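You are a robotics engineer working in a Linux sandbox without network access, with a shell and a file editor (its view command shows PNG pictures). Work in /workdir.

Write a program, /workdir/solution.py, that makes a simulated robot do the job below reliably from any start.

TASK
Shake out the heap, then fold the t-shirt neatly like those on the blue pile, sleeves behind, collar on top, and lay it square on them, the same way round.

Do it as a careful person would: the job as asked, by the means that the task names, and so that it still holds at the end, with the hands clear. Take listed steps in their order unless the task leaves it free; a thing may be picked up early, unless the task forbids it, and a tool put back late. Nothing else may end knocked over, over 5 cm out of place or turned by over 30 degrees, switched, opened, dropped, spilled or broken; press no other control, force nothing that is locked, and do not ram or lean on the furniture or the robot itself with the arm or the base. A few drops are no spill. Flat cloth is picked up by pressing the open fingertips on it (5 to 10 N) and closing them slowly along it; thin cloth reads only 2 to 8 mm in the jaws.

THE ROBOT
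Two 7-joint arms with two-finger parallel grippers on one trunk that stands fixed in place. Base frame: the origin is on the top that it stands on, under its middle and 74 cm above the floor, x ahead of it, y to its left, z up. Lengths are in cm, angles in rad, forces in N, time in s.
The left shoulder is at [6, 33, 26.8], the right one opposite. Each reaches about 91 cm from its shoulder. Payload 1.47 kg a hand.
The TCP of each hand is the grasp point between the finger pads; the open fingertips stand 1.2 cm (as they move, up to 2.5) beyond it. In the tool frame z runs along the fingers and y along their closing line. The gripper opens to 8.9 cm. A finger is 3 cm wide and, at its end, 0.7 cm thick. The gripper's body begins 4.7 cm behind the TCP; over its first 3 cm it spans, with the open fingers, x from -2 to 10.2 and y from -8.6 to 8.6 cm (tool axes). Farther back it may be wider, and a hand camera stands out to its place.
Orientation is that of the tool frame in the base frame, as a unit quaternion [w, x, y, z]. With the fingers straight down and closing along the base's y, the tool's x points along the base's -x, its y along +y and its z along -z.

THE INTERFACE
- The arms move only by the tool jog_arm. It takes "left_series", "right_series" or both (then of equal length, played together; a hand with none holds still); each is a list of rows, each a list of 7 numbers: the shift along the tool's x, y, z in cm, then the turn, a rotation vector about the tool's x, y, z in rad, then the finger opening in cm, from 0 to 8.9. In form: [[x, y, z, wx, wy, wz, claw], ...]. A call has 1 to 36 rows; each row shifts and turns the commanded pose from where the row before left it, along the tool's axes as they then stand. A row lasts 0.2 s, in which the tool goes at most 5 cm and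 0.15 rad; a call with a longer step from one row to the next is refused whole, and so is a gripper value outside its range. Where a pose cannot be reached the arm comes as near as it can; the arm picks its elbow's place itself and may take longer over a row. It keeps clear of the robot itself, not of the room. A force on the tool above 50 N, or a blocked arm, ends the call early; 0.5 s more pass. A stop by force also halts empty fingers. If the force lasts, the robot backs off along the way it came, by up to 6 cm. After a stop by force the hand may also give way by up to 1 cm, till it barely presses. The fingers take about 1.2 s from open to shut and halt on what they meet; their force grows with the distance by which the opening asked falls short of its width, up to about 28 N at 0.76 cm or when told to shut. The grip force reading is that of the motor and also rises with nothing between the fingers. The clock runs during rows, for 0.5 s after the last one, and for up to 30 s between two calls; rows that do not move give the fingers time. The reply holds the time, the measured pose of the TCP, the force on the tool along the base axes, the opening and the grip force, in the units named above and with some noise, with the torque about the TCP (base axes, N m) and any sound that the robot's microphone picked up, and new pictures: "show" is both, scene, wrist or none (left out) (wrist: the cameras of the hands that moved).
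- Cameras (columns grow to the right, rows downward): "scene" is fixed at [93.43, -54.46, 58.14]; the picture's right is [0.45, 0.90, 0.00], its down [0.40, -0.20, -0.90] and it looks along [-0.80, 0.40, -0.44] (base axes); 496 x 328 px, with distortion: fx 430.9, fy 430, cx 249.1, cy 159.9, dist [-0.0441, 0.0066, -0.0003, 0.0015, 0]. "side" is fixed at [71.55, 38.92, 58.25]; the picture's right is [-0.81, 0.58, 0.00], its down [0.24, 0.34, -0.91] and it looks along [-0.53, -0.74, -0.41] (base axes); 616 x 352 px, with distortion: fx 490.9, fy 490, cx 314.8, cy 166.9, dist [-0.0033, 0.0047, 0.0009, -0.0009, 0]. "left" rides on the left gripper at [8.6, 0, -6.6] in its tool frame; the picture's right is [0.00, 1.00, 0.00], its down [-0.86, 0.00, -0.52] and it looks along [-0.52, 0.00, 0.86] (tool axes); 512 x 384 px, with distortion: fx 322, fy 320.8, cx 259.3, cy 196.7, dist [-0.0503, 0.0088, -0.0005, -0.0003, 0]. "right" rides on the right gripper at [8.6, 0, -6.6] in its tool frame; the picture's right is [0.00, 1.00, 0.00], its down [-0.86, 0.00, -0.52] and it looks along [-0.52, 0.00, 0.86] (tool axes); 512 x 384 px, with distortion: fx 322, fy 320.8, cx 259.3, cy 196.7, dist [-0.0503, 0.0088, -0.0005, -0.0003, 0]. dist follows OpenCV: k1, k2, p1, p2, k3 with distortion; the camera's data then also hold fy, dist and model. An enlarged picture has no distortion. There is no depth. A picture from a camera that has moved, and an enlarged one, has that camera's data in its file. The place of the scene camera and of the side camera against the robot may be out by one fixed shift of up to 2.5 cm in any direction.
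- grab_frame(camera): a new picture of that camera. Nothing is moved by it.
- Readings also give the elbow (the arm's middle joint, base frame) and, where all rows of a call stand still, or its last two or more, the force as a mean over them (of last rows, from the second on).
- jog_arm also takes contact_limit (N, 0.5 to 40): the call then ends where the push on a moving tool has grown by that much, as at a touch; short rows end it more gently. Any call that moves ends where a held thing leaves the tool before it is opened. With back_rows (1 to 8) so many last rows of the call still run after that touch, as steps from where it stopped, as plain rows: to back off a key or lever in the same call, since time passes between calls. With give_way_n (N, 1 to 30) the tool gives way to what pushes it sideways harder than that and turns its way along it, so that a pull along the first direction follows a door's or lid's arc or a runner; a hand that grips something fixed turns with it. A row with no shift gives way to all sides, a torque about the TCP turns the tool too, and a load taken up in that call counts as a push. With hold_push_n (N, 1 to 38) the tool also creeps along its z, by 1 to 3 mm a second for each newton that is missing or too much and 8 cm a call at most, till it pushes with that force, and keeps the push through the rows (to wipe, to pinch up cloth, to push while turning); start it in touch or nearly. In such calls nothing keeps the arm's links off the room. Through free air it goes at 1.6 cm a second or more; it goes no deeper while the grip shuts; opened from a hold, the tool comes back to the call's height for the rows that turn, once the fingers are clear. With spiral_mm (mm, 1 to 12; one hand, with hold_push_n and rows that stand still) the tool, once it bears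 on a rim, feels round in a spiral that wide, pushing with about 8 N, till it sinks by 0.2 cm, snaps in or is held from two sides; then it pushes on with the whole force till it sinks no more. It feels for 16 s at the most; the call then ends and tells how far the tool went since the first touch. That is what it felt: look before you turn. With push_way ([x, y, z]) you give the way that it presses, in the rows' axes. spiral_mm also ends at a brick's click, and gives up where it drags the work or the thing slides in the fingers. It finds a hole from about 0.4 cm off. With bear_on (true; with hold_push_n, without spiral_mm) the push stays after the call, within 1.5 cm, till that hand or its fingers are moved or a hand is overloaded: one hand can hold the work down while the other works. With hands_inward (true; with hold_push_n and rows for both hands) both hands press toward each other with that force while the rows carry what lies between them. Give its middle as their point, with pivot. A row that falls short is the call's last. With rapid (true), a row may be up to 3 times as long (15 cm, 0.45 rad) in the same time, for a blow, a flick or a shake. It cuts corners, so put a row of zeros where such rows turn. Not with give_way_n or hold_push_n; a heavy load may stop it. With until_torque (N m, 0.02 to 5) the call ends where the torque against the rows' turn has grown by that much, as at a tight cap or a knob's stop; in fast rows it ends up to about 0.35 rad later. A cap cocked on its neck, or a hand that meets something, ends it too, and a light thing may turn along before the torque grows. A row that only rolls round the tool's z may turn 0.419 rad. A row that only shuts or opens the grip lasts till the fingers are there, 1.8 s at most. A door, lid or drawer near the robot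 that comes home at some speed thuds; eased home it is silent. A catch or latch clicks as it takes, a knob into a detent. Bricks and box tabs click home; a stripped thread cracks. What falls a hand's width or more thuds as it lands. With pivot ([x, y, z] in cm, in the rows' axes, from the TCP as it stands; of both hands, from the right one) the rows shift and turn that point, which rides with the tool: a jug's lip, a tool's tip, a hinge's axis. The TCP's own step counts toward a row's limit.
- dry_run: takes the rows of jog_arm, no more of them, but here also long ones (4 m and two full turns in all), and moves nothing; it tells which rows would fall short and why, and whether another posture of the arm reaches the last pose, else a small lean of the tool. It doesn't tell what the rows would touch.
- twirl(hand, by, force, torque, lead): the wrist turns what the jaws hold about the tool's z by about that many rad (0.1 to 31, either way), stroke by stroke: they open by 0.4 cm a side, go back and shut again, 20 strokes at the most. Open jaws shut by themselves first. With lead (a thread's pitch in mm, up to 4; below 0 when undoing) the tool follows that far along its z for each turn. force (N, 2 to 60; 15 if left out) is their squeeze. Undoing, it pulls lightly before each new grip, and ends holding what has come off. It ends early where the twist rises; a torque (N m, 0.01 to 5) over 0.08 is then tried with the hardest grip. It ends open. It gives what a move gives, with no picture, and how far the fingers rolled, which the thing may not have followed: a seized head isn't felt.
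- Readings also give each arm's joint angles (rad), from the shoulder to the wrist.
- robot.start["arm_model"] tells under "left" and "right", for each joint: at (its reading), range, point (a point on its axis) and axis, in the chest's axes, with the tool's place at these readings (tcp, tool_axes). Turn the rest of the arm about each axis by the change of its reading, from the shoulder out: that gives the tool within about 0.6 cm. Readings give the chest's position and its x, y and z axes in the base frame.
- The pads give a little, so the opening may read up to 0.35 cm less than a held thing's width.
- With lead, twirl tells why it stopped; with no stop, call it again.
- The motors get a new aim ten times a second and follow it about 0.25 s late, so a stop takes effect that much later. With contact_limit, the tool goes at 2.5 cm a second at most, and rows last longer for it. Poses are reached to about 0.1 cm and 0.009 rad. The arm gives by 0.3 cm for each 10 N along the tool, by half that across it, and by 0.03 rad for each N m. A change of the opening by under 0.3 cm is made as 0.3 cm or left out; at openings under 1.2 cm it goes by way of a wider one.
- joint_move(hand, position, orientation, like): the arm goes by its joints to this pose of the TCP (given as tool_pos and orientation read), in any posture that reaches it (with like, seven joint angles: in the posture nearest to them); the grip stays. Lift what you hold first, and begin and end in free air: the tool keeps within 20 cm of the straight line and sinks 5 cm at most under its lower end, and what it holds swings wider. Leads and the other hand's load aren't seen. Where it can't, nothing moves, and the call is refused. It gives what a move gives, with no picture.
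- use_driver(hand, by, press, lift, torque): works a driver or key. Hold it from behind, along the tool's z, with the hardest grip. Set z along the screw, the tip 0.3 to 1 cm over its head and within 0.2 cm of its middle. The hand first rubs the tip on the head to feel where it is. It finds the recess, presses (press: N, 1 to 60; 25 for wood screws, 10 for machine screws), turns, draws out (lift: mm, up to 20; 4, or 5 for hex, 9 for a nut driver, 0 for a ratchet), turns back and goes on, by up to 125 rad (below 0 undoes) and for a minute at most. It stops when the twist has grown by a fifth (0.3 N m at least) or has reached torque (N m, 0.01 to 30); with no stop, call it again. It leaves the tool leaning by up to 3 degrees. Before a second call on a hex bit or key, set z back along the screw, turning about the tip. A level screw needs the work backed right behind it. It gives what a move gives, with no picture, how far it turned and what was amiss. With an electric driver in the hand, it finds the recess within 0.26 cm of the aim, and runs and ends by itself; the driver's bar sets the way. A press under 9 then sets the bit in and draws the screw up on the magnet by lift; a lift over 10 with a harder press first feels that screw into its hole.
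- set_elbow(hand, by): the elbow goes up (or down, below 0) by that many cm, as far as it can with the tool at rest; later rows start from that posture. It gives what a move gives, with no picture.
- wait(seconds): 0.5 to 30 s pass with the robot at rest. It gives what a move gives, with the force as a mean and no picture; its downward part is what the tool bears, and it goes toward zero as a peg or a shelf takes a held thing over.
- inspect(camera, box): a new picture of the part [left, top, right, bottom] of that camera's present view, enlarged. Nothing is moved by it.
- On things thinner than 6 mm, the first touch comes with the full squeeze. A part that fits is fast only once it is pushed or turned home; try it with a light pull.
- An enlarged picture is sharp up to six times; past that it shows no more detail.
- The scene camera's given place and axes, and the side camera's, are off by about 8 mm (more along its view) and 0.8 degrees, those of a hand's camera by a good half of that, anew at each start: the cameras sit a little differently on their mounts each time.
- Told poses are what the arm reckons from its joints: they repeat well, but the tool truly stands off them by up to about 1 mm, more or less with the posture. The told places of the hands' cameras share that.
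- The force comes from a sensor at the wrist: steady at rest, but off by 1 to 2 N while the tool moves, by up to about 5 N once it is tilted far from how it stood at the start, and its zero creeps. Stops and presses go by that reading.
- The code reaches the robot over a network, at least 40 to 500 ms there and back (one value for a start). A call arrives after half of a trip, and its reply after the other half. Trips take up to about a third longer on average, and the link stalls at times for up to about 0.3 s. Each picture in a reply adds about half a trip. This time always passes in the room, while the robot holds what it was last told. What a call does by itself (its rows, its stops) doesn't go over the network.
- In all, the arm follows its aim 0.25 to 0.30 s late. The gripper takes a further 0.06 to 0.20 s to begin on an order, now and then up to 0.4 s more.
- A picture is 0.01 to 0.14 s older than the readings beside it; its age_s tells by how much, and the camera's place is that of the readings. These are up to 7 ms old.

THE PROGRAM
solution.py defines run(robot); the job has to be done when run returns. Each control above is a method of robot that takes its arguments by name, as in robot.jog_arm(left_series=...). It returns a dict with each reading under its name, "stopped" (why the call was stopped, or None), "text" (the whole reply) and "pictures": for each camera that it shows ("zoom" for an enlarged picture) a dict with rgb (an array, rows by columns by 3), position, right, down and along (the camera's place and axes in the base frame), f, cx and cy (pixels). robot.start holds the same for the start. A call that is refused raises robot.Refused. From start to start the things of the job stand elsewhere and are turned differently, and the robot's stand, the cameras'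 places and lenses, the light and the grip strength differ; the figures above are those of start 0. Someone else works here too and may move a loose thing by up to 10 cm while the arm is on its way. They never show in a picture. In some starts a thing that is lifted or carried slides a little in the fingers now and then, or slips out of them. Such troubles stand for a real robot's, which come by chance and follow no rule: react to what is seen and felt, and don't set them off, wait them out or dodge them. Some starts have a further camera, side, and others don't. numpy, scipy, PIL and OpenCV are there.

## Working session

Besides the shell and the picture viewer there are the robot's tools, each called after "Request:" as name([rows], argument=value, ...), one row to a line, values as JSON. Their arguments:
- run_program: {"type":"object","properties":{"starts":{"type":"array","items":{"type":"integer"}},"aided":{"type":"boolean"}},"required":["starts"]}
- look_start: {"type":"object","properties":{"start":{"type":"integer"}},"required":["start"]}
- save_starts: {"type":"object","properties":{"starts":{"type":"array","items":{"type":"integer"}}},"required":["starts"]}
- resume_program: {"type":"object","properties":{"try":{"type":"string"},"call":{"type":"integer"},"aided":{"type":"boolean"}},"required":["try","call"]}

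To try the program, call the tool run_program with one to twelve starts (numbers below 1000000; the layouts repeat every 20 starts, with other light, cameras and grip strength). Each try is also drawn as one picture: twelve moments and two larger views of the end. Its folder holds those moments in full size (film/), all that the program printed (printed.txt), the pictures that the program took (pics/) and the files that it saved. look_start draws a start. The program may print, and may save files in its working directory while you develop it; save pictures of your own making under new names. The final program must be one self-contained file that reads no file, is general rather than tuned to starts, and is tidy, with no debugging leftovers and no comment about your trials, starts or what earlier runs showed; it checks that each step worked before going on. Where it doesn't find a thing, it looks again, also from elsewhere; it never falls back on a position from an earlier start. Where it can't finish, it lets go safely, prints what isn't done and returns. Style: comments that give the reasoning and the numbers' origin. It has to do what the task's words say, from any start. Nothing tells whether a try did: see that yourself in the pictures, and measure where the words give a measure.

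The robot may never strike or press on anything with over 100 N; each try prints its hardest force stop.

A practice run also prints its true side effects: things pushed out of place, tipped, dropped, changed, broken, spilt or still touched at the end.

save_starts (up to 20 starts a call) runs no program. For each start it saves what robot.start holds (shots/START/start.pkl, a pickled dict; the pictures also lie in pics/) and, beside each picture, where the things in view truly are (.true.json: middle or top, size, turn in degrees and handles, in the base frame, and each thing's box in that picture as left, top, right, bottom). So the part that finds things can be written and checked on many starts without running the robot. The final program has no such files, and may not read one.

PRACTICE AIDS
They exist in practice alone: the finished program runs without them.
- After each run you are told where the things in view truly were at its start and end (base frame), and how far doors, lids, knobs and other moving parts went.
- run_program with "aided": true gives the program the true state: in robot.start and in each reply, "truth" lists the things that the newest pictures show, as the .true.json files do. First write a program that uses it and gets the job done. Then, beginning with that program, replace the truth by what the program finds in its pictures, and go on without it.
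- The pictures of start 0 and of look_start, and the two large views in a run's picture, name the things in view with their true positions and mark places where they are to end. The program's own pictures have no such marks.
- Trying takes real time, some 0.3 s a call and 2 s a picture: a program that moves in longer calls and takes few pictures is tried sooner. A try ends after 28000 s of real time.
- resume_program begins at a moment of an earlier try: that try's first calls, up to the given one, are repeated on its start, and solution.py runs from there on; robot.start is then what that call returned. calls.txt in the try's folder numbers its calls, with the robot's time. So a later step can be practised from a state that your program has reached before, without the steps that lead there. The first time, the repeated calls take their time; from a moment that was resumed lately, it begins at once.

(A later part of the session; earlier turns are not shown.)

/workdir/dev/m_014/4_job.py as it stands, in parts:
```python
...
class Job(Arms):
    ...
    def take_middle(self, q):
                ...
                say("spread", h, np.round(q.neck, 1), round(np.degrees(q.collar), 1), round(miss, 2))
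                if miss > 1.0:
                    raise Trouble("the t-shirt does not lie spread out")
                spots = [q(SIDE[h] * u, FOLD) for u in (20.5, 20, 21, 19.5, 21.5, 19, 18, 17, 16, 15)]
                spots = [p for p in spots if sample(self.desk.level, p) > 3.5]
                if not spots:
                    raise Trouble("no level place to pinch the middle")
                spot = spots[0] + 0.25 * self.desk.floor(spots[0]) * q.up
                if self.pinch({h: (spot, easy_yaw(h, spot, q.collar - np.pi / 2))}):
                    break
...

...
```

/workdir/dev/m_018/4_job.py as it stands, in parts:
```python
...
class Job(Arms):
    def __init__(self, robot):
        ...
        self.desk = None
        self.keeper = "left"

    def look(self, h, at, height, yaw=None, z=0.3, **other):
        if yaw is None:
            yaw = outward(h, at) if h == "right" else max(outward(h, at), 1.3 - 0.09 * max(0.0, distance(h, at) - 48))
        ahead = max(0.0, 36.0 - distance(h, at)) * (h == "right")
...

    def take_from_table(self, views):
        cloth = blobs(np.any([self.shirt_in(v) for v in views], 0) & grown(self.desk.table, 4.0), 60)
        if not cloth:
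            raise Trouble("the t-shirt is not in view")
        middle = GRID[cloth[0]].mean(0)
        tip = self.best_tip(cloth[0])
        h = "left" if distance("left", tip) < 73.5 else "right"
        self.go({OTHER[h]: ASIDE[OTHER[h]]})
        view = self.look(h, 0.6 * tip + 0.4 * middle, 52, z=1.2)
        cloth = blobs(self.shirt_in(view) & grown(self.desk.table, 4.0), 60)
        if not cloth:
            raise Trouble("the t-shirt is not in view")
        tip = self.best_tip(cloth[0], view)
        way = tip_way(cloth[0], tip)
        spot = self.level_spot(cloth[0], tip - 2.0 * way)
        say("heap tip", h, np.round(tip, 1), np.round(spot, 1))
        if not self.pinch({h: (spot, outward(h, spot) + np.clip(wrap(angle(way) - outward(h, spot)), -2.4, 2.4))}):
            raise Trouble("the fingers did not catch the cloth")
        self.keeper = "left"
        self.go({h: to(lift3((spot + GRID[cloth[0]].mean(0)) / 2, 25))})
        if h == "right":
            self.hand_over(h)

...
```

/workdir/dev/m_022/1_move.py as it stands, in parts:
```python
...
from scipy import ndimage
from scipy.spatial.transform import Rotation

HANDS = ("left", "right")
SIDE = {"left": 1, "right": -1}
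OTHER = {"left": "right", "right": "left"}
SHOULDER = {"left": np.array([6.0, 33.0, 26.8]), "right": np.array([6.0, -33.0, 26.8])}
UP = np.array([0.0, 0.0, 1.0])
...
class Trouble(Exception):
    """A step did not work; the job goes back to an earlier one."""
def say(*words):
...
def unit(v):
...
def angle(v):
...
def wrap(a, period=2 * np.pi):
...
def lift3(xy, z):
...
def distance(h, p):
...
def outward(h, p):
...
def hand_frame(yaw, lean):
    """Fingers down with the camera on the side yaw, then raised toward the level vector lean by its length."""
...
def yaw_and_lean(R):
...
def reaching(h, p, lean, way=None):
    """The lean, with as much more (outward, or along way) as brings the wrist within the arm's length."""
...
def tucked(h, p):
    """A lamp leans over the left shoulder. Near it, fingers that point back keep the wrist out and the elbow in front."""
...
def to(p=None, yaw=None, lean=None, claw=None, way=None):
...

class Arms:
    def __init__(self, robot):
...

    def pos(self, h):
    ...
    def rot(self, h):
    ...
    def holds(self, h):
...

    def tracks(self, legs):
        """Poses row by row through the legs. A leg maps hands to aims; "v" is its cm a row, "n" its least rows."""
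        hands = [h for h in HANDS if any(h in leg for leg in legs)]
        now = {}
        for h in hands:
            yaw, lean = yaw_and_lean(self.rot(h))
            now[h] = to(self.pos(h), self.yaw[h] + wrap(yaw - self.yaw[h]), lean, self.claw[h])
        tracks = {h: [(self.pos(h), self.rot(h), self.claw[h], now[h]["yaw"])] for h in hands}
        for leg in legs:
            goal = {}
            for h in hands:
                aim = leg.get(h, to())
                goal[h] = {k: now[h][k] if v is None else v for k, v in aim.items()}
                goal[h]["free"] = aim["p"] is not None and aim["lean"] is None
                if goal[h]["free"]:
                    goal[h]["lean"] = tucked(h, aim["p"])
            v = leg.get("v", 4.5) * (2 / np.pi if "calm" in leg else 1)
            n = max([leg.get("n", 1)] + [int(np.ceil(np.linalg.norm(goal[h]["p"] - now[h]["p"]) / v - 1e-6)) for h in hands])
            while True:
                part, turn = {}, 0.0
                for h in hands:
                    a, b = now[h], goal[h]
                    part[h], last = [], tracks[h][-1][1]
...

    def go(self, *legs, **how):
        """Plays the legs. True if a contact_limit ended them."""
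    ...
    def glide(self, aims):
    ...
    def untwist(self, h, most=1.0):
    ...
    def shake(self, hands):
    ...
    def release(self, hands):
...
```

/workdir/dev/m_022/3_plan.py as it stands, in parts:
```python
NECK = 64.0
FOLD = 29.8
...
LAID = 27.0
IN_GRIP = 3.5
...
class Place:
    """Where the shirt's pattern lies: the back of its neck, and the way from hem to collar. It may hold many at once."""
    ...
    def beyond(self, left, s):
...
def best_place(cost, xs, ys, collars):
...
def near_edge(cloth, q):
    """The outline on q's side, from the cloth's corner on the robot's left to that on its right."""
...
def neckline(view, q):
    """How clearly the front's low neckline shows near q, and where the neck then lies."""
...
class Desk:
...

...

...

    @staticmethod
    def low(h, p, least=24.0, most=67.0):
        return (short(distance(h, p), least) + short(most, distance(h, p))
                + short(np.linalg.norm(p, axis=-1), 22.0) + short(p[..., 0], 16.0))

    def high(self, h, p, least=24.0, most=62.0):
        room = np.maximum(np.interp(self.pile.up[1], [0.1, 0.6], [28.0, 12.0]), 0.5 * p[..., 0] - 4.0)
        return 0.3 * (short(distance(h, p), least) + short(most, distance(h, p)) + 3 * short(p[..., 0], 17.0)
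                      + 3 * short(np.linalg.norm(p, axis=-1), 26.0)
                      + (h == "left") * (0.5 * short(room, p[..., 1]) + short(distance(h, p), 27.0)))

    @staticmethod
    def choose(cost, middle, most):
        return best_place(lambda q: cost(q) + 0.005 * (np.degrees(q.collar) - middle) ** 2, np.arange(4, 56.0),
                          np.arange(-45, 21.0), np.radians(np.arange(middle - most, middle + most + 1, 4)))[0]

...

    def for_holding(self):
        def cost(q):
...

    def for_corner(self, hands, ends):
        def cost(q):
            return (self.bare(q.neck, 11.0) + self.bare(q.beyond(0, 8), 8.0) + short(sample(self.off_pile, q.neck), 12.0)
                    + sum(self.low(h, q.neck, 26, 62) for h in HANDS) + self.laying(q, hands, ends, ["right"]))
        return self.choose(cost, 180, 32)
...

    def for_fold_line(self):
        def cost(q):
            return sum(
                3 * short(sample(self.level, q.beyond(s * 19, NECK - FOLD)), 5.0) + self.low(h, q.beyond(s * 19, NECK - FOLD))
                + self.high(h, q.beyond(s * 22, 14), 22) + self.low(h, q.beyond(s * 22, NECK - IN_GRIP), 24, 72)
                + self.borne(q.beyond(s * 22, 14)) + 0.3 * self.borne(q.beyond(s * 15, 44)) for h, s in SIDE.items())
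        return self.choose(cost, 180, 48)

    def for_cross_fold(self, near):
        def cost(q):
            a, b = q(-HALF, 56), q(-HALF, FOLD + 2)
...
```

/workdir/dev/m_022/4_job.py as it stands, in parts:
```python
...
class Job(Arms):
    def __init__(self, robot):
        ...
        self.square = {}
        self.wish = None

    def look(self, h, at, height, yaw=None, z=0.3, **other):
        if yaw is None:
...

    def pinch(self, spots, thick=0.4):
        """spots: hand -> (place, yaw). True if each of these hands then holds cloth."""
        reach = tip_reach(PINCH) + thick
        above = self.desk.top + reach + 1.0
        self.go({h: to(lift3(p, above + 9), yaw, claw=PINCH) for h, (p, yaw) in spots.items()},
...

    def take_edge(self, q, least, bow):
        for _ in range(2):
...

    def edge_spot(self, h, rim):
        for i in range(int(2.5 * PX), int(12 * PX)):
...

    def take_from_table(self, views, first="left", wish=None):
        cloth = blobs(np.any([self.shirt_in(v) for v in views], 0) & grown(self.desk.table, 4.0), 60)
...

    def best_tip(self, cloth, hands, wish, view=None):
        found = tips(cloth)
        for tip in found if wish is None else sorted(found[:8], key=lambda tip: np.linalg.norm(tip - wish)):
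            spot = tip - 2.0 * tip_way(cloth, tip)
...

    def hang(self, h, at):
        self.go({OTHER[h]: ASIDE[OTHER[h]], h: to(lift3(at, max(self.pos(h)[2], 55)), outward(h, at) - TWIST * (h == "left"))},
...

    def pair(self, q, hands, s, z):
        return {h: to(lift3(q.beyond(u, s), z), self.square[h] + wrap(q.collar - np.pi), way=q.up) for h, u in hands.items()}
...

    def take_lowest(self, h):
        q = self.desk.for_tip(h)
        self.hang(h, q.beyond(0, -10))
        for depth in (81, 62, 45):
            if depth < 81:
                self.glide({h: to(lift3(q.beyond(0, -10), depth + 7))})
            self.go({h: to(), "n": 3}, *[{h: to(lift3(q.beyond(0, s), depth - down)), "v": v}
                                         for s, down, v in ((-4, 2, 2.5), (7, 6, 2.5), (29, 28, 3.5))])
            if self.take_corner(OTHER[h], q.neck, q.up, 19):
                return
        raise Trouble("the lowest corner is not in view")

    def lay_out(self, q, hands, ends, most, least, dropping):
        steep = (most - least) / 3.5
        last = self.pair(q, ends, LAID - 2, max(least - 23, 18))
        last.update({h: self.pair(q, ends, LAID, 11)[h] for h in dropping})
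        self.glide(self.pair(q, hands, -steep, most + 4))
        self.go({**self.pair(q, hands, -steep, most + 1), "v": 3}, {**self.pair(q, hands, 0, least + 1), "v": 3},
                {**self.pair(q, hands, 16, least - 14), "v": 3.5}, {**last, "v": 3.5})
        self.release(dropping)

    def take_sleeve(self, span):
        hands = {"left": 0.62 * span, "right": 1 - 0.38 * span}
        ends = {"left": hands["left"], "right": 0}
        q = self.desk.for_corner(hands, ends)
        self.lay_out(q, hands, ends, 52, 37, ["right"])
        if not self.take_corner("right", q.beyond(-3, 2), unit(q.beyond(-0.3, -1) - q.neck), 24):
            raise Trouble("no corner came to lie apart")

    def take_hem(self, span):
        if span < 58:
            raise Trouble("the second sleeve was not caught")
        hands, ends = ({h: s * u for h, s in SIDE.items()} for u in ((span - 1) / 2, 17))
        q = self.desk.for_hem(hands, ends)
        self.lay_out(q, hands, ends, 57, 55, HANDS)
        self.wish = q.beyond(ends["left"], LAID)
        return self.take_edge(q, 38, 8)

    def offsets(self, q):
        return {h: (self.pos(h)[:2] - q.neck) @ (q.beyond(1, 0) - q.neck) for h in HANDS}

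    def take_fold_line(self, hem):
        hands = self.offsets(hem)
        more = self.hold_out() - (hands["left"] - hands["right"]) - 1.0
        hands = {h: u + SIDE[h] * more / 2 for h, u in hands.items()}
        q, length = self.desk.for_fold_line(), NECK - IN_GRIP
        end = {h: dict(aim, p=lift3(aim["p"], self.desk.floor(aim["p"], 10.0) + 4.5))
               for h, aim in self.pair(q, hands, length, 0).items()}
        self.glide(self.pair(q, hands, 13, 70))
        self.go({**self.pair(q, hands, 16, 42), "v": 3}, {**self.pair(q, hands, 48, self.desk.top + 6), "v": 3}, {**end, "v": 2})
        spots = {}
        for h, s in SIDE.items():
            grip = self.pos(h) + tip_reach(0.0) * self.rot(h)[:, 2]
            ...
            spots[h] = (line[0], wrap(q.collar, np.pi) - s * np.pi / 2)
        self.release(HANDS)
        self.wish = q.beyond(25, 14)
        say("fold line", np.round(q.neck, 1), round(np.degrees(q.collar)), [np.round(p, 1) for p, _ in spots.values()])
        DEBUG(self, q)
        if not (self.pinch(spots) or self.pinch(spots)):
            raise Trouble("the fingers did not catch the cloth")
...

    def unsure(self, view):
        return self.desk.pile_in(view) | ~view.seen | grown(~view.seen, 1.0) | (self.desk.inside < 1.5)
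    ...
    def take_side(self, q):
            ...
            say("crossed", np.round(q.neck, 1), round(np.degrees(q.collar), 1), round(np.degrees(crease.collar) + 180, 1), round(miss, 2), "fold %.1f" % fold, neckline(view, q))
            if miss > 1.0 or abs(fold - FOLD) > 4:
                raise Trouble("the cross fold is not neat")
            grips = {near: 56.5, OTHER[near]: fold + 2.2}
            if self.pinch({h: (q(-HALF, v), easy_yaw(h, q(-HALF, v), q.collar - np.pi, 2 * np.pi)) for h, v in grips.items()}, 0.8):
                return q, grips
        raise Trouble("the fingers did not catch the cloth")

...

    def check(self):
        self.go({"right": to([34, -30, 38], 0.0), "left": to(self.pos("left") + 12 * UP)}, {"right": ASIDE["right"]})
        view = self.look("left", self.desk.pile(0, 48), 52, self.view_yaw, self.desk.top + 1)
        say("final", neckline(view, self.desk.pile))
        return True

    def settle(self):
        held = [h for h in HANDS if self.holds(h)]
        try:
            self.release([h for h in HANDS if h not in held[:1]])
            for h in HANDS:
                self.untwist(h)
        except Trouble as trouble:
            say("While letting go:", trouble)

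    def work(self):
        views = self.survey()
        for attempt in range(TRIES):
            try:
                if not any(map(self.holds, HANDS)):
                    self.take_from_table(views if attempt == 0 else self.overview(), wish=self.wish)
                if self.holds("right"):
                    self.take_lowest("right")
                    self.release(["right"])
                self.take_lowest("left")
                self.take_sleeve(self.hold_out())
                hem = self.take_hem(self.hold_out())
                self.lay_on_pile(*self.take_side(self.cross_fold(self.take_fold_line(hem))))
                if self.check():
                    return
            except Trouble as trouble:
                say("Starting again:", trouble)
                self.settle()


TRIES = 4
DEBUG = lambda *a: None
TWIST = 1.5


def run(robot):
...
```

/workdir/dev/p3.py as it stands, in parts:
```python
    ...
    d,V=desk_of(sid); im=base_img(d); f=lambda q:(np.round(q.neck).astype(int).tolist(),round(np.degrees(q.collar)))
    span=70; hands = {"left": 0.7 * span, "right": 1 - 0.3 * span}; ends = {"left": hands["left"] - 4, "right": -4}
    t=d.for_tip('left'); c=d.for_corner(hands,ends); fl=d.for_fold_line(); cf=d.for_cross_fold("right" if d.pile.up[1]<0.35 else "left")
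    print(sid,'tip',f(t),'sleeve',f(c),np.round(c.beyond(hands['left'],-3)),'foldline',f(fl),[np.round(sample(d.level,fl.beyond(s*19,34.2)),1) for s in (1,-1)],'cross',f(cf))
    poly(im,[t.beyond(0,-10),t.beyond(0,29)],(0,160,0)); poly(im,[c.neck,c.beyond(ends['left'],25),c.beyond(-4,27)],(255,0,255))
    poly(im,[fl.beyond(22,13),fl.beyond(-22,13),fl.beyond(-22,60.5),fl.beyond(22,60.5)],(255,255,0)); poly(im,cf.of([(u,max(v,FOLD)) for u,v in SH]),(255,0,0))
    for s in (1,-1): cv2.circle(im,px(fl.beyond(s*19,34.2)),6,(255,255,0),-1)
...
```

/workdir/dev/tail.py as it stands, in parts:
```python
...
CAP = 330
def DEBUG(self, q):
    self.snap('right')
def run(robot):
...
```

View /workdir/v/o.jpg

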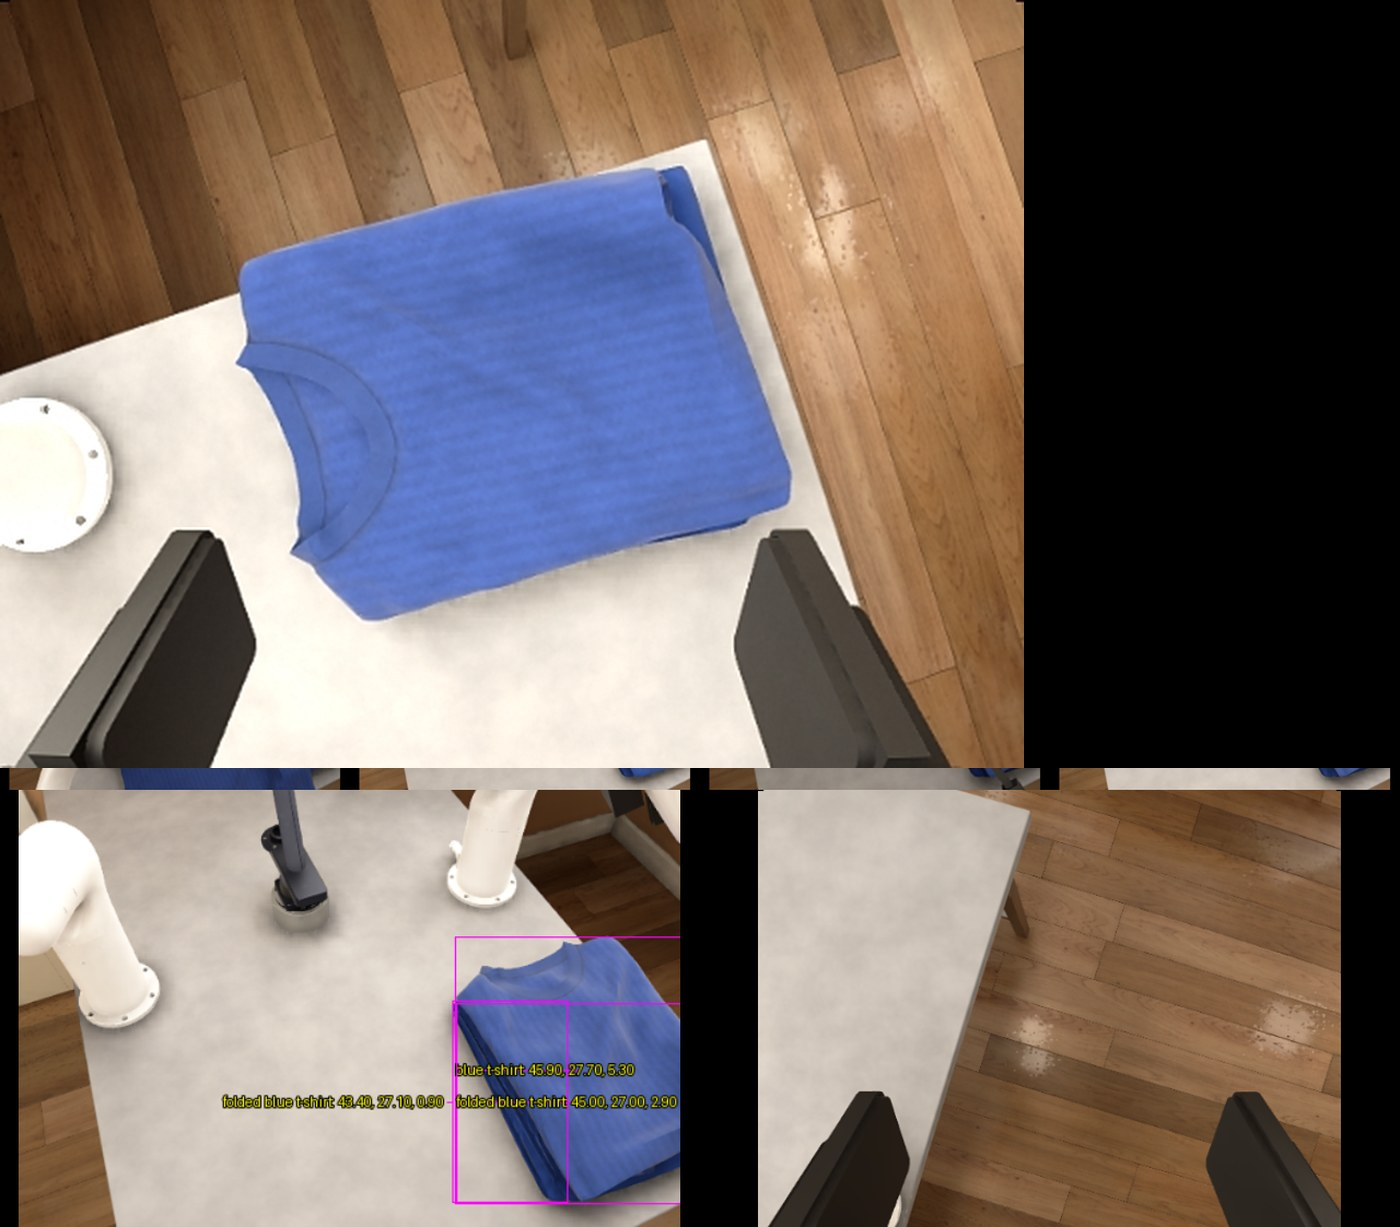

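```bash
cd /workdir/dev; python3 - <<'EOF'
import re
def sub(f, a, b, n=1):
    s=open(f).read(); assert s.count(a)>=1, (f,a); open(f,'w').write(s.replace(a,b) if n==0 else s.replace(a,b,n))
def between(f, a, b, new):
    s=open(f).read(); i=s.index(a); j=s.index(b,i); open(f,'w').write(s[:i]+new+s[j:])
M,P,J='m/1_move.py','m/3_plan.py','m/4_job.py'
sub(M,"from scipy.spatial.transform import Rotation","from scipy.spatial.transform import Rotation, Slerp")
between(M,"    def tracks(self, legs):","    def go(self",'''    def tracks(self, legs):
        """Poses row by row through the legs. A leg maps hands to aims; "v" is its cm a row, "n" its least rows."""
        hands = [h for h in HANDS if any(h in leg for leg in legs)]
        tracks = {h: [(self.pos(h), self.rot(h), self.claw[h], self.yaw[h] + wrap(yaw_and_lean(self.rot(h))[0] - self.yaw[h]))]
                  for h in hands}
        for leg in legs:
            steps = np.linspace(0, 1, 25)
            shares = (1 - np.cos(np.pi * steps)) / 2 if "calm" in leg else steps
            paths = {h: path(h, tracks[h][-1], leg.get(h, to()), shares) for h in hands}
            v = leg.get("v", 4.5)
            rows = np.full(len(steps) - 1, leg.get("n", 1) / (len(steps) - 1))
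            for p, R, _, _ in paths.values():
                rows = np.maximum(rows, np.linalg.norm(np.diff(p, axis=0), axis=1).max() / v)
                rows = np.maximum(rows, (R[:-1].inv() * R[1:]).magnitude() / (0.4 if v > 5 else 0.125))
            rows = np.r_[0, np.cumsum(rows)]
            at = np.interp(np.linspace(0, rows[-1], int(np.ceil(rows[-1] - 1e-3)) + 1)[1:], rows, steps)
            for h, (p, R, claw, yaw) in paths.items():
                tracks[h] += zip(np.transpose([np.interp(at, steps, c) for c in p.T]), Slerp(steps, R)(at).as_matrix(),
                                 [claw] * len(at), np.interp(at, steps, yaw))
        return {h: t[1:] for h, t in tracks.items()}

''')
sub(M,"class Arms:",'''def path(h, start, aim, shares):
    """The poses at these shares of the straight way from start to aim. With no lean asked, the hand leans as its reach needs."""
    p0, R0, claw, yaw0 = start
    lean0 = yaw_and_lean(R0)[1]
    p1, yaw1, lean1, claw = (old if aim[key] is None else aim[key] for key, old in
                             (("p", p0), ("yaw", yaw0), ("lean", lean0), ("claw", claw)))
    free = aim["p"] is not None and aim["lean"] is None
    p, yaw = p0 + np.outer(shares, p1 - p0), yaw0 + shares * (yaw1 - yaw0)
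    leans = lean0 + (np.outer(shares * (2 - shares), tucked(h, p1) - lean0) if free else np.outer(shares, lean1 - lean0))
    if free or np.linalg.norm(p1 - p0) > 0.01:
        leans = [lean0] + [reaching(h, at, lean, aim["way"]) for at, lean in zip(p[1:], leans[1:])]
    return p, Rotation.from_matrix([hand_frame(*pose) for pose in zip(yaw, leans)]), claw, yaw


class Arms:''')

between(P,"    @staticmethod\n    def choose","    def for_holding",'''    @staticmethod
    def choose(cost, middle, most):
        return best_place(lambda q: cost(q) + 0.005 * (np.degrees(q.collar) - middle) ** 2, np.arange(0, 56.0),
                          np.arange(-45, 21.0), np.radians(np.arange(middle - most, middle + most + 1, 4)))[0]

    def for_tip(self, holder):
        def cost(q):
            start, end = q.beyond(0, -4), q.beyond(SIDE[holder] * 20, 26)
            pointing = ((SHOULDER[holder][:2] - start) * q.up).sum(-1) / distance(holder, start)
            return (self.bare(q.neck, 13.0) + self.bare(q.beyond(0, 14), 8.0) + self.borne(end) + 400 * short(pointing, 0.45)
                    + self.low(OTHER[holder], q.neck, 28, 58) + self.high(holder, start, 28, 54) + self.high(holder, end, 30, 66))
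        return self.choose(cost, 180, 40)

''')
sub(P,"def for_corner(self, hands, ends):","def for_corner(self, hands, ends, taker):")
sub(P,'self.laying(q, hands, ends, ["right"]))','self.laying(q, hands, ends, [taker]))')
between(P,"    def for_fold_line","    def for_cross_fold",'''    def for_fold_line(self):
        def cost(q):
            return sum(
                3 * short(sample(self.level, q.beyond(s * 19, NECK - FOLD)), 5.0) + self.low(h, q.beyond(s * 19, NECK - FOLD))
                + self.high(h, q.beyond(s * 22, 16), 19) + self.low(h, q.beyond(s * 22, NECK - IN_GRIP), 24, 72)
                + self.borne(q.beyond(s * 22, 18)) + 0.1 * short(sample(self.inside, q.beyond(s * 15, NECK)), -5.0)
                for h, s in SIDE.items())
        return self.choose(cost, 180, 48)

''')

sub(J,'''        self.wish = None

''','''        self.keeper = "left"
        self.hem_hand = "right"
        self.wish = None

''')
between(J,"    def take_edge","    def edge_spot",'''    def find_hem(self, q):
        view = self.look("right", q.beyond(0, 4), 50, wrap(q.collar, np.pi))
        rim = near_edge(self.shirt_in(view), q)
        hem = Place((rim[0] + rim[-1]) / 2, angle(rim[0] - rim[-1]) + np.pi / 2)
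        length, bow = np.linalg.norm(rim[0] - rim[-1]), np.abs((rim - hem.neck) @ hem.up).max()
        say("edge", np.round(q.neck, 1), round(np.degrees(q.collar)), np.round(hem.neck, 1), round(np.degrees(hem.collar)) % 360, "%.1f %.1f" % (length, bow))
        if not 42 < length < 52 or bow > 4.5 or abs((hem.neck - q.neck) @ q.up) > 8:
            raise Trouble("the hem does not lie straight and as long as the t-shirt is wide")
        return hem, {h: self.edge_spot(h, rim[::s]) for h, s in SIDE.items()}

''')
between(J,"    def take_from_table","    def best_tip",'''    def take_from_table(self, views):
        cloth = blobs(np.any([self.shirt_in(v) for v in views], 0) & grown(self.desk.table, 4.0), 60)
        if not cloth:
            raise Trouble("the t-shirt is not in view")
        middle = GRID[cloth[0]].mean(0)
        h, tip = self.best_tip(cloth[0], (self.keeper, OTHER[self.keeper]))
        self.go({OTHER[h]: ASIDE[OTHER[h]]})
        view = self.look(h, 0.6 * tip + 0.4 * middle, 52, z=1.2)
        cloth = blobs(self.shirt_in(view) & grown(self.desk.table, 4.0), 60)
        if not cloth:
            raise Trouble("the t-shirt is not in view")
        _, tip = self.best_tip(cloth[0], [h], view)
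        way = tip_way(cloth[0], tip)
        spot = self.level_spot(cloth[0], tip - 2.0 * way)
        say("heap tip", h, np.round(tip, 1), np.round(spot, 1))
        if not self.pinch({h: (spot, outward(h, spot) + np.clip(wrap(angle(way) - outward(h, spot)), -2.4, 2.4))}):
            raise Trouble("the fingers did not catch the cloth")
        self.keeper, self.hem_hand, self.wish = h, OTHER[h], None
        self.go({h: to(lift3((spot + GRID[cloth[0]].mean(0)) / 2, 25))})

''')
sub(J,"def best_tip(self, cloth, hands, wish, view=None):","def best_tip(self, cloth, hands, view=None):")
sub(J,"for tip in found if wish is None else sorted(found[:8], key=lambda tip: np.linalg.norm(tip - wish)):","for tip in found if self.wish is None else sorted(found[:8], key=lambda tip: np.linalg.norm(tip - self.wish)):")
between(J,"    def hang(","    def pair(",'''    def hang(self, h, q):
        at, way = q.beyond(0, -2), -q.up
        yaw = outward(h, at) + wrap(angle(way) - outward(h, at)) / 2
        self.go({OTHER[h]: ASIDE[OTHER[h]], h: to(lift3(at, max(self.pos(h)[2], 55)), yaw, way=way)},
                {h: to(lift3(at, 88), way=way)})
        self.square[h] = -SIDE[h] * np.pi / 2
        self.shake([h])

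''')
between(J,"    def take_lowest(","    def lay_out(",'''    def take_lowest(self, h):
        q = self.desk.for_tip(h)
        self.hang(h, q)
        for depth in (77, 55):
            lay = [{h: to(lift3(q.beyond(SIDE[h] * u, s), depth - down), way=-q.up), "v": 3}
                   for u, s, down in ((0, -4, -5), (0, 14, 13), (20, 26, 36))]
            self.go({**lay[0], "calm": True, "n": 7}, *lay[1:])
            if self.take_corner(OTHER[h], q.neck, q.up, 19):
                return
        raise Trouble("the lowest corner is not in view")

''')
between(J,"    def lay_out(","    def offsets(",'''    def lay_out(self, q, hands, ends, most, least, dropping):
        steep = (most - least) / 3.5
        last = self.pair(q, ends, LAID - 2, max(least - 23, 18))
        last[dropping] = self.pair(q, ends, LAID, 11)[dropping]
        self.glide(self.pair(q, hands, -steep, most + 4))
        self.go({**self.pair(q, hands, -steep, most + 1), "v": 3}, {**self.pair(q, hands, 0, least + 1), "v": 3},
                {**self.pair(q, hands, 16, least - 14), "v": 3.5}, {**last, "v": 3.5})
        self.keeper = OTHER[dropping]
        self.release([dropping])

    def take_sleeve(self):
        span, taker = self.hold_out(), self.hem_hand
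        keeper, s = OTHER[taker], -SIDE[taker]
        hands = {keeper: s * 0.62 * span, taker: s * (1 - 0.38 * span)}
        ends = {keeper: hands[keeper], taker: 0}
        q = self.desk.for_corner(hands, ends, taker)
        self.lay_out(q, hands, ends, 52, 37, taker)
        if not self.take_corner(taker, q.beyond(-3 * s, 2), unit(q.beyond(-0.3 * s, -1) - q.neck), 24):
            raise Trouble("no corner came to lie apart")

    def take_hem(self):
        span = self.hold_out()
        if span < 58:
            self.hem_hand = self.keeper
            raise Trouble("the hands hold a sleeve and the hem, not both sleeves")
        hands, ends = ({h: s * u for h, s in SIDE.items()} for u in ((span - 1) / 2, 17))
        q = self.desk.for_hem(hands, ends)
        self.hem_hand = "right"
        self.lay_out(q, hands, ends, 57, 55, "right")
        hem, spots = self.find_hem(q)
        self.go({"left": self.pair(q, ends, LAID, 11)["left"], "v": 3.5})
        self.release(["left"])
        self.wish = q.beyond(ends["left"], LAID)
        for again in (False, True):
            self.go({"left": dict(ASIDE["left"], yaw=-np.pi / 2)})
            self.untwist("left")
            if again:
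                hem, spots = self.find_hem(q)
            if self.pinch(spots):
                self.square = {h: -s * np.pi / 2 for h, s in SIDE.items()}
                self.hem_hand, self.wish = "left", None
                return hem
        raise Trouble("the fingers did not catch the hem")

''')
between(J,"        self.glide(self.pair(q, hands, 13, 70))","        spots = {}",'''        self.glide(self.pair(q, hands, 16, 70))
        self.go({**self.pair(q, hands, 20, 36), "v": 3}, {**self.pair(q, hands, 48, self.desk.top + 6), "v": 3}, {**end, "v": 2})
''')
between(J,"        self.release(HANDS)\n        self.wish = q.beyond(25, 14)","    def unsure",'''        say("fold line", np.round(q.neck, 1), round(np.degrees(q.collar)), [np.round(p, 1) for p, _ in spots.values()], [round(float(sample(self.desk.inside, q.beyond(s * 15, NECK)))) for s in (1, -1)])
        for h in sorted(HANDS, key=lambda h: -sample(self.desk.inside, self.pos(h))):
            self.release([h])
            DEBUG(self, h)
            if not (self.pinch({h: spots[h]}) or self.pinch({h: spots[h]})):
                raise Trouble("the fingers did not catch the fold line")
        return q

''')
sub(J,'''        self.release(HANDS)
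        return q

    def check_pile''','''        self.release(HANDS)
        self.keeper, self.wish = "left", q(35, 52)
        return q

    def check_pile''')
between(J,'''            if miss > 1.0 or abs(fold - FOLD) > 4:''','''            grips = {near''','''            if miss > 1.0:
                raise Trouble("the shoulders do not lie flat")
            if neckline(view, q)[0] < 0.018:
                self.keeper = "right"
                raise Trouble("the back lies on top")
            if abs(fold - FOLD) > 2.5:
                raise Trouble("the cross fold is %.1f cm off" % abs(fold - FOLD))
''')
sub(J,'''                return q, grips
''','''                self.keeper, self.wish = "right", None
                return q, grips
''')
s=open(J).read(); s=s[:s.index("    def check(self):")]+'''    def check(self):
        desk = self.desk
        self.go({"right": to([34, -30, 38], 0.0), "left": to(self.pos("left") + 12 * UP)}, {"right": ASIDE["right"]})
        view = self.look("left", desk.pile(0, 48), 52, self.view_yaw, desk.top + 1.5)
        clear, off = neckline(view, desk.pile)
        out = -sample(desk.off_pile, desk.pile(0, 48)) * 0 + desk.off_pile[opened(view.blue, 0.5) & (desk.off_pile < 15)].max()
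        say("final %.3f" % clear, off, "out %.1f" % out)
        if clear > 0.018 and np.abs(off).max() < 2.3 and out < 2.5:
            return
        self.keeper, self.hem_hand = "left", "right"
        spot = desk.pile(8, 59)
        self.pinch({"left": (spot, outward("left", spot))}, 1.0, 6.0)
        raise Trouble("the t-shirt does not lie neatly on the pile")

    def settle(self):
        """Leaves one hand holding at most: the keeper, if it still does."""
        if not self.holds(self.keeper) and self.holds(OTHER[self.keeper]):
            self.keeper = OTHER[self.keeper]
        self.release([h for h in HANDS if h != self.keeper or not self.holds(h)])
        for h in HANDS:
            self.untwist(h)

    def attempt(self, first):
        if not first:
            self.settle()
        views = self.survey() if self.desk is None else None
        if not self.holds(self.keeper):
            self.take_from_table(views or self.overview())
        if not first:
            self.take_lowest(self.keeper)
            self.release([self.keeper])
        self.take_lowest(self.keeper if first else OTHER[self.keeper])
        self.take_sleeve()
        crossed = self.cross_fold(self.take_fold_line(self.take_hem()))
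        self.lay_on_pile(*self.take_side(crossed))
        self.check()

    def work(self):
        for number in range(ATTEMPTS):
            try:
                return self.attempt(number == 0)
            except Trouble as trouble:
                say("Starting again:", trouble)


ATTEMPTS = 6
DEBUG = lambda *a: None


def run(robot):
    Job(robot).work()
'''
open(J,'w').write(s)
sub(J,"out = -sample(desk.off_pile, desk.pile(0, 48)) * 0 + desk","out = desk")
sub(J,"def pinch(self, spots, thick=0.4):","def pinch(self, spots, thick=0.4, heaped=1.0):")
sub(J,"above = self.desk.top + reach + 1.0","above = self.desk.top + reach + heaped")
EOF
sed -i "s/^def DEBUG(self, q):/def DEBUG(self, h):/; s/    self.snap('right')/    self.snap(h)/" tail.py; ./mk tail.py; cat mock2.py; cat p1.py | head -40
```

```text
import sys,os,inspect
exec(open('/workdir/dev/p1.py').read().split("if __name__")[0]); exec(open('/workdir/dev/armk.py').read())
def segd(a,b,c,d):
    t=np.linspace(0,1,8)[:,None]; return np.linalg.norm((a+t*(b-a))[:,None]-(c+t*(d-c))[None],axis=-1).min()
def fill(P):
    m=np.zeros(GRID.shape[:2],np.uint8); cv2.fillPoly(m,[np.round((np.asarray(P)-ORIGIN)*PX).astype(np.int32)],1); return m>0
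def frames(): return {f.function:f.frame.f_locals for f in inspect.stack(0)[::-1]}
def say(*a):
    if 'Starting' in str(a[0]): print('   ',*a)
class Mock:
    class Refused(Exception): pass
    def __init__(s,sid):
        s.sid=sid; s.start=d=pickle.load(open(f'/workdir/shots/{sid}/start.pkl','rb')); s.r=dict(d); s.n=0; s.k=0; s.w=0
        s.A={h:Arm(d['arm_model'][h],np.array(d['chest position'])) for h in HANDS}
        s.q={h:np.array(d[h+'_joint angles']) for h in HANDS}
        s.P={h:s.A[h].forward(s.q[h])[:2] for h in HANDS}
        s.desk,s.V=desk_of(sid); s.heap=blobs(s.V[0].blue|s.V[1].blue,100)[1]; s.t=0
        s.panel=(np.array([.08,-.94,-.33]),-66.3) if s.desk.pile.up[1]>.35 else (np.array([.75,-.574,-.326]),-57.)
    def out(s,why=None):
        for h in HANDS:
            p,R=s.P[h]; x,y,z,w=Rotation.from_matrix(R).as_quat()
            s.r[h+'_tool_pos']=p.tolist(); s.r[h+'_orientation']=[w,x,y,z]
        s.r['stopped']=why; return dict(s.r)
    def check(s):
        C={}
        for h in HANDS:
            at,M,pts,_=s.A[h].forward(s.q[h]); C[h]=[pts[0],pts[3],pts[5],pts[6],at-5*M[:,2],at-7*M[:,2]+6*M[:,0]]
        pan=min(s.panel[0]@p-s.panel[1] for p in C['left'][1:])
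        gap=min(segd(*C['left'][i:i+2],*C['right'][j:j+2]) for i in range(5) for j in range(5))
        pole=min(segd(*C[h][i:i+2],np.zeros(3),100*UP) for i in range(5) for h in HANDS)
        return pan,gap,pole
    def jog_arm(s,left_series=None,right_series=None,**kw):
        ser={'left':left_series,'right':right_series}; worst={h:0 for h in HANDS}; cl=[]; dq=0; why=None; F=frames(); j7=0
        for i in range(len(left_series or right_series)):
            s.t+=.2
            for h in HANDS:
                if ser[h]:
                    r=np.array(ser[h][i]); p,R=s.P[h]; k=3 if kw.get('rapid') else 1
                    assert np.linalg.norm(r[:3])<=5*k and np.linalg.norm(r[3:6])<=.15*k
                    s.P[h]=(p+R@r[:3],R@Rotation.from_rotvec(r[3:6]).as_matrix()); s.r[h+'_opening']=max(r[6],.4)
                    q0=s.q[h].copy(); q0[2]*=0.9
                    q,e=s.A[h].solve(*s.P[h],q0,25); dq=max(dq,np.abs(q-s.q[h]).max()/k); s.q[h]=q; worst[h]=max(worst[h],e); j7=max(j7,abs(q[6]))
            cl.append(s.check())
            if 'stretch' in F and np.linalg.norm(s.P['left'][0]-s.P['right'][0])>{86:SEQ[s.k][0],52:45}.get(F['stretch']['most'],40.5): why='as much as was asked'; s.k+=F['stretch']['most']==86; break
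            if 'survey' in F and 'contact_limit' in kw and s.P['left'][0][2]<6.3: why='as much as was asked'; break
        cl=np.array(cl); cl[:,0]+=99*(cl[:,0]>cl[0,0]-.7); cl=np.min(cl,0); s.n+=1; s.t+=.7
        bad=max(worst.values())>0.5 or cl[0]<(16 if s.desk.pile.up[1]>.35 else 13) or cl[1]<14 or cl[2]<13 or dq>0.45 or j7>2.9
        if bad or os.environ.get('ALL'): print('  ',s.n,len(left_series or right_series),'/'.join([k for k in F if hasattr(Job,k) and k not in('work','go')]),'ik',*[round(w,1) for w in worst.values()],'pan %.0f gap %.0f pole %.0f'%tuple(cl),'dq %.2f j7 %.1f'%(dq,j7),*[np.round(s.P[h][0]).astype(int) for h in HANDS])
        return s.out(why)
    def wait(s,seconds):
        s.w+=1; s.t+=.7; f=0
        if s.w%2==0: f=SEQ[s.k][1]; s.k+=1
        return dict(s.out(),left_force=[0,0,f],right_force=[0,0,0])
    def joint_move(s,hand,position,orientation,like):
        w,x,y,z=orientation; s.P[hand]=(np.array(position),Rotation.from_quat([x,y,z,w]).as_matrix())
        s.q[hand],e=s.A[hand].solve(*s.P[hand],like,200); return s.out()
    def grab_frame(s,camera):
        F=frames(); p,R=s.P[camera]; pic=dict(s.start['pictures'][camera])
        pic.update(position=p+R@CAM_AT,right=R[:,1],down=R@[-.856,0,-.517],along=R@[-.517,0,.856])
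        uv=np.stack(np.meshgrid(np.arange(0,512,2),np.arange(0,384,2)),-1).reshape(-1,2)
        K=np.array([[pic["f"],0,pic["cx"]],[0,pic.get("fy",pic["f"]),pic["cy"]],[0,0,1.0]])
        n=cv2.undistortPoints(uv.astype(float).reshape(-1,1,2),K,np.asarray(pic["dist"],float))[:,0]; r=n[:,:1]*pic["right"]+n[:,1:]*pic["down"]+pic["along"]
        at=lambda m,z: sample(m,pic['position']+r*((z-pic['position'][2])/np.minimum(r[:,2],-.01))[:,None])>.5
        m=s.heap
        if 'find_corner' in F: L=F['find_corner']; o=L['out']; t=np.array([-o[1],o[0]]); m=fill([L['near'],L['near']-14*o+12*t,L['near']-14*o-12*t])
        elif 'take_edge' in F: m=fill(F['take_edge']['q'].of([(-23.5,64),(23.5,64),(23.5,34),(-23.5,34)]))
        elif 'take_side' in F: m=fill(F['take_side']['q'].of([(u,max(v,FOLD)) for u,v in SH]))
        elif 'check' in F: m=s.desk.off_pile<0
        pm=fill(s.desk.pile.of(PILE)); im=np.zeros((len(r),3),np.uint8); im[:]=(140,90,50); im[at(s.desk.table,0)]=190; im[at(m,.5)|at(pm,3.9)|at(pm,0)]=(50,70,170)
        pic['rgb']=cv2.resize(im.reshape(192,256,3),(512,384)); return dict(s.out(),pictures={camera:pic})
TRIES=1; SEQ=[(70,0)]+[(63,0),(43,0),(43,0)]
for sid in map(int,sys.argv[1:]):
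    print(sid); m=Mock(sid); run(m); print('   calls',m.n,'t %.0f'%m.t)
exec(open('/workdir/dev/main.py').read()); exec(open('/workdir/dev/dbg.py').read())
def truth_pile(sid):
    T=sum([json.load(open(f))['things'] for f in glob.glob(f'/workdir/shots/{sid}/pics/*.true.json')],[])
    t=max([t for t in T if t['name'].startswith('folded')],key=lambda t:t['centre'][2])
    a=np.radians(t['yaw']+90); return Place(np.array(t['centre'][:2])+15*heading(a),a)
def desk_of(sid):
    run=f'010_start{sid}' if glob.glob(f'/workdir/runs/010_start{sid}') else f'004_start{sid}'
    V=[TopView(load(pics(run,c)[1]),1.5) for c in HANDS]
    return Desk(table_top(V),truth_pile(sid),3.9),V
SH=[(24,0),(24,41),(31,40),(35.5,56),(23,60),(14.3,63.4),(7.3,66.2),(0,64)]
SH=SH+[(-u,v) for u,v in SH[::-1]]
def base_img(d):
    im=np.zeros(GRID.shape[:2]+(3,),np.uint8); im[:]=(90,60,40); im[d.table]=190; im[d.off_pile<0]=(50,70,170); im[d.off_stands<0]=255
    return im
def poly(im,P,col): cv2.polylines(im,[np.array([px(p) for p in P])],True,col,2)
if __name__=='__main__':
    ims=[];S=[int(a) for a in sys.argv[1:]]
    for s in S:
        d,_=desk_of(s); im=base_img(d); f=lambda q:(np.round(q.neck).astype(int).tolist(),round(np.degrees(q.collar)))
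        near="right" if d.pile.up[1]<0.35 else "left"
        H1={'right':-24,'left':40}; H2={'right':-40,'left':14}; HH={'right':-32.5,'left':32.5}; DH={'right':-15,'left':15}
        fl=d.for_corner('right',H1,{'right':0,'left':15}); sd=d.for_corner('right',H2,DH); he=d.for_hem('right',HH,DH); sp=d.for_crease(); cf=d.for_cross_fold(near)
        print(s,'flap',f(fl),'side',f(sd),'hem',f(he),'crease',f(sp),'cross',f(cf))
        poly(im,[fl.neck,fl.beyond(40,25),fl.beyond(0,27),fl.beyond(-24,16)],(255,0,255)); poly(im,[he.beyond(24,0),he.beyond(-24,0),he.beyond(-24,16),he.beyond(-15,27),he.beyond(15,27),he.beyond(24,16)],(0,160,0))
        poly(im,[sp.beyond(24,0),sp.beyond(-24,0),sp.beyond(-24,30),sp.beyond(0,37),sp.beyond(24,30)],(255,255,0)); poly(im,cf.of([(u,max(v,FOLD)) for u,v in SH]),(255,0,0))
        for v in (56,32): cv2.circle(im,px(cf(-HALF,v)),6,(255,0,0),-1)
        ims.append(show(im))
    save('../v/o.jpg',montage(ims,4,(420,345),S))
```

```bash
cd /workdir/dev; python3 - <<'EOF'
s=open('mock2.py').read()
s=s.replace("elif 'take_edge' in F: m=fill(F['take_edge']","elif 'find_hem' in F: m=fill(F['find_hem']")
s=s.replace("TRIES=1; SEQ","neckline=lambda v,q:(1,np.zeros(2))\nATTEMPTS=1; SEQ")
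s=s.replace("print(sid); m=Mock(sid); run(m);","print(sid); m=Mock(sid)\n    if os.environ.get('MIRROR'):\n        j=Job(m); j.take_from_table(j.survey()); j.hem_hand='left'\n        try: j.attempt(False)\n        except Trouble as t: print('   ',t)\n    else: run(m)\n    pass;")
open('mock2.py','w').write(s)
s=open('p3.py').read()
s=s.replace('hands = {"left": 0.7 * span, "right": 1 - 0.3 * span}; ends = {"left": hands["left"] - 4, "right": -4}','hands = {"left": 0.62 * span, "right": 1 - 0.38 * span}; ends = {"left": hands["left"], "right": 0}').replace("d.for_corner(hands,ends)","d.for_corner(hands,ends,'right'); t2=d.for_tip('right')")
s=s.replace("poly(im,[t.beyond(0,-10),t.beyond(0,29)],(0,160,0))","poly(im,[t.beyond(0,-4),t.beyond(0,14),t.beyond(20,26)],(0,160,0)); poly(im,[t2.beyond(0,-4),t2.beyond(0,14),t2.beyond(-20,26)],(0,200,200))")
s=s.replace("fl.beyond(22,13),fl.beyond(-22,13),fl.beyond(-22,60.5),fl.beyond(22,60.5)","fl.beyond(22,18),fl.beyond(-22,18),fl.beyond(-22,64),fl.beyond(22,64)").replace("'sleeve',f(c)","'tipR',f(t2),'sleeve',f(c)")
open('p3.py','w').write(s)
EOF
python3 p3.py 0 1 2 4 5 6 8 9 12 14 15 17; python3 - <<'EOF'
import json,glob,numpy as np
for s in range(20):
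    for f in glob.glob(f'/workdir/shots/{s}/pics/*.true.json'):
        T=[t for t in json.load(open(f))['things'] if t['name']=='blue t-shirt']
        if T: c=np.array(T[0]['own_corners'][2]); print(s,c[:2],round(np.hypot(c[0]-6,c[1]-33)),end='; '); break
EOF
```

```text
0 tip ([30, -15], 176) tipR ([10, -33], 180) sleeve ([30, -25], 188) [21. 18.] foldline ([12, -11], 196) [np.float32(4.6), np.float32(7.2)] cross ([23, 0], 154)
1 tip ([30, -6], 180) tipR ([10, -33], 180) sleeve ([30, -23], 176) [30. 21.] foldline ([7, -11], 180) [np.float32(5.2), np.float32(10.0)] cross ([23, 2], 175)
2 tip ([30, -6], 180) tipR ([10, -33], 180) sleeve ([30, -23], 176) [30. 21.] foldline ([7, -11], 180) [np.float32(5.2), np.float32(10.2)] cross ([22, -3], 186)
4 tip ([30, -15], 176) tipR ([10, -33], 180) sleeve ([30, -25], 188) [21. 18.] foldline ([10, -11], 184) [np.float32(5.2), np.float32(5.8)] cross ([22, -1], 158)
5 tip ([30, -6], 180) tipR ([10, -33], 180) sleeve ([33, -23], 180) [30. 20.] foldline ([8, -12], 180) [np.float32(7.8), np.float32(10.5)] cross ([24, -3], 192)
6 tip ([30, -6], 180) tipR ([10, -33], 180) sleeve ([29, -20], 172) [32. 23.] foldline ([7, -10], 180) [np.float32(5.8), np.float32(11.5)] cross ([22, 2], 172)
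8 tip ([30, -6], 180) tipR ([10, -33], 180) sleeve ([27, -19], 172) [30. 24.] foldline ([6, -10], 180) [np.float32(5.0), np.float32(11.2)] cross ([20, -2], 176)
9 tip ([29, -18], 172) tipR ([10, -33], 180) sleeve ([30, -25], 180) [27. 18.] foldline ([9, -11], 188) [np.float32(4.5), np.float32(9.7)] cross ([24, -4], 150)
12 tip ([30, -6], 180) tipR ([10, -33], 180) sleeve ([34, -22], 180) [31. 21.] foldline ([9, -15], 180) [np.float32(9.2), np.float32(6.5)] cross ([23, 3], 173)
14 tip ([30, -15], 176) tipR ([10, -33], 180) sleeve ([30, -24], 164) [39. 19.] foldline ([13, -13], 180) [np.float32(4.9), np.float32(10.7)] cross ([26, -3], 154)
15 tip ([30, -6], 180) tipR ([10, -33], 180) sleeve ([29, -20], 172) [32. 23.] foldline ([7, -11], 180) [np.float32(5.0), np.float32(10.8)] cross ([22, -1], 180)
17 tip ([30, -18], 172) tipR ([10, -33], 180) sleeve ([30, -25], 188) [21. 18.] foldline ([12, -11], 184) [np.float32(4.7), np.float32(5.2)] cross ([23, -2], 150)
0 [ 47.7 -21.5] 69; 1 [55.1  2.6] 58; 2 [55.4  3.5] 58; 3 [49.3  0. ] 54; 4 [ 47.5 -24.1] 71; 5 [59.5  2.5] 62; 6 [46.1  2.9] 50; 7 [48.9  1.6] 53; 8 [46.8 -1.1] 53; 9 [ 48.2 -26.1] 73; 10 [50.7 -0.3] 56; 11 [47.   3.7] 50; 12 [56.  -0.6] 60; 13 [59.   0.2] 62; 14 [ 53.9 -27. ] 77; 15 [43.3  4.6] 47; 16 [48.3  3.7] 51; 17 [ 38.5 -20.4] 63; 18 [53.3 -0.7] 58; 19 [43.1  4.5] 47; <string>:492: RuntimeWarning: invalid value encountered in divide
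```

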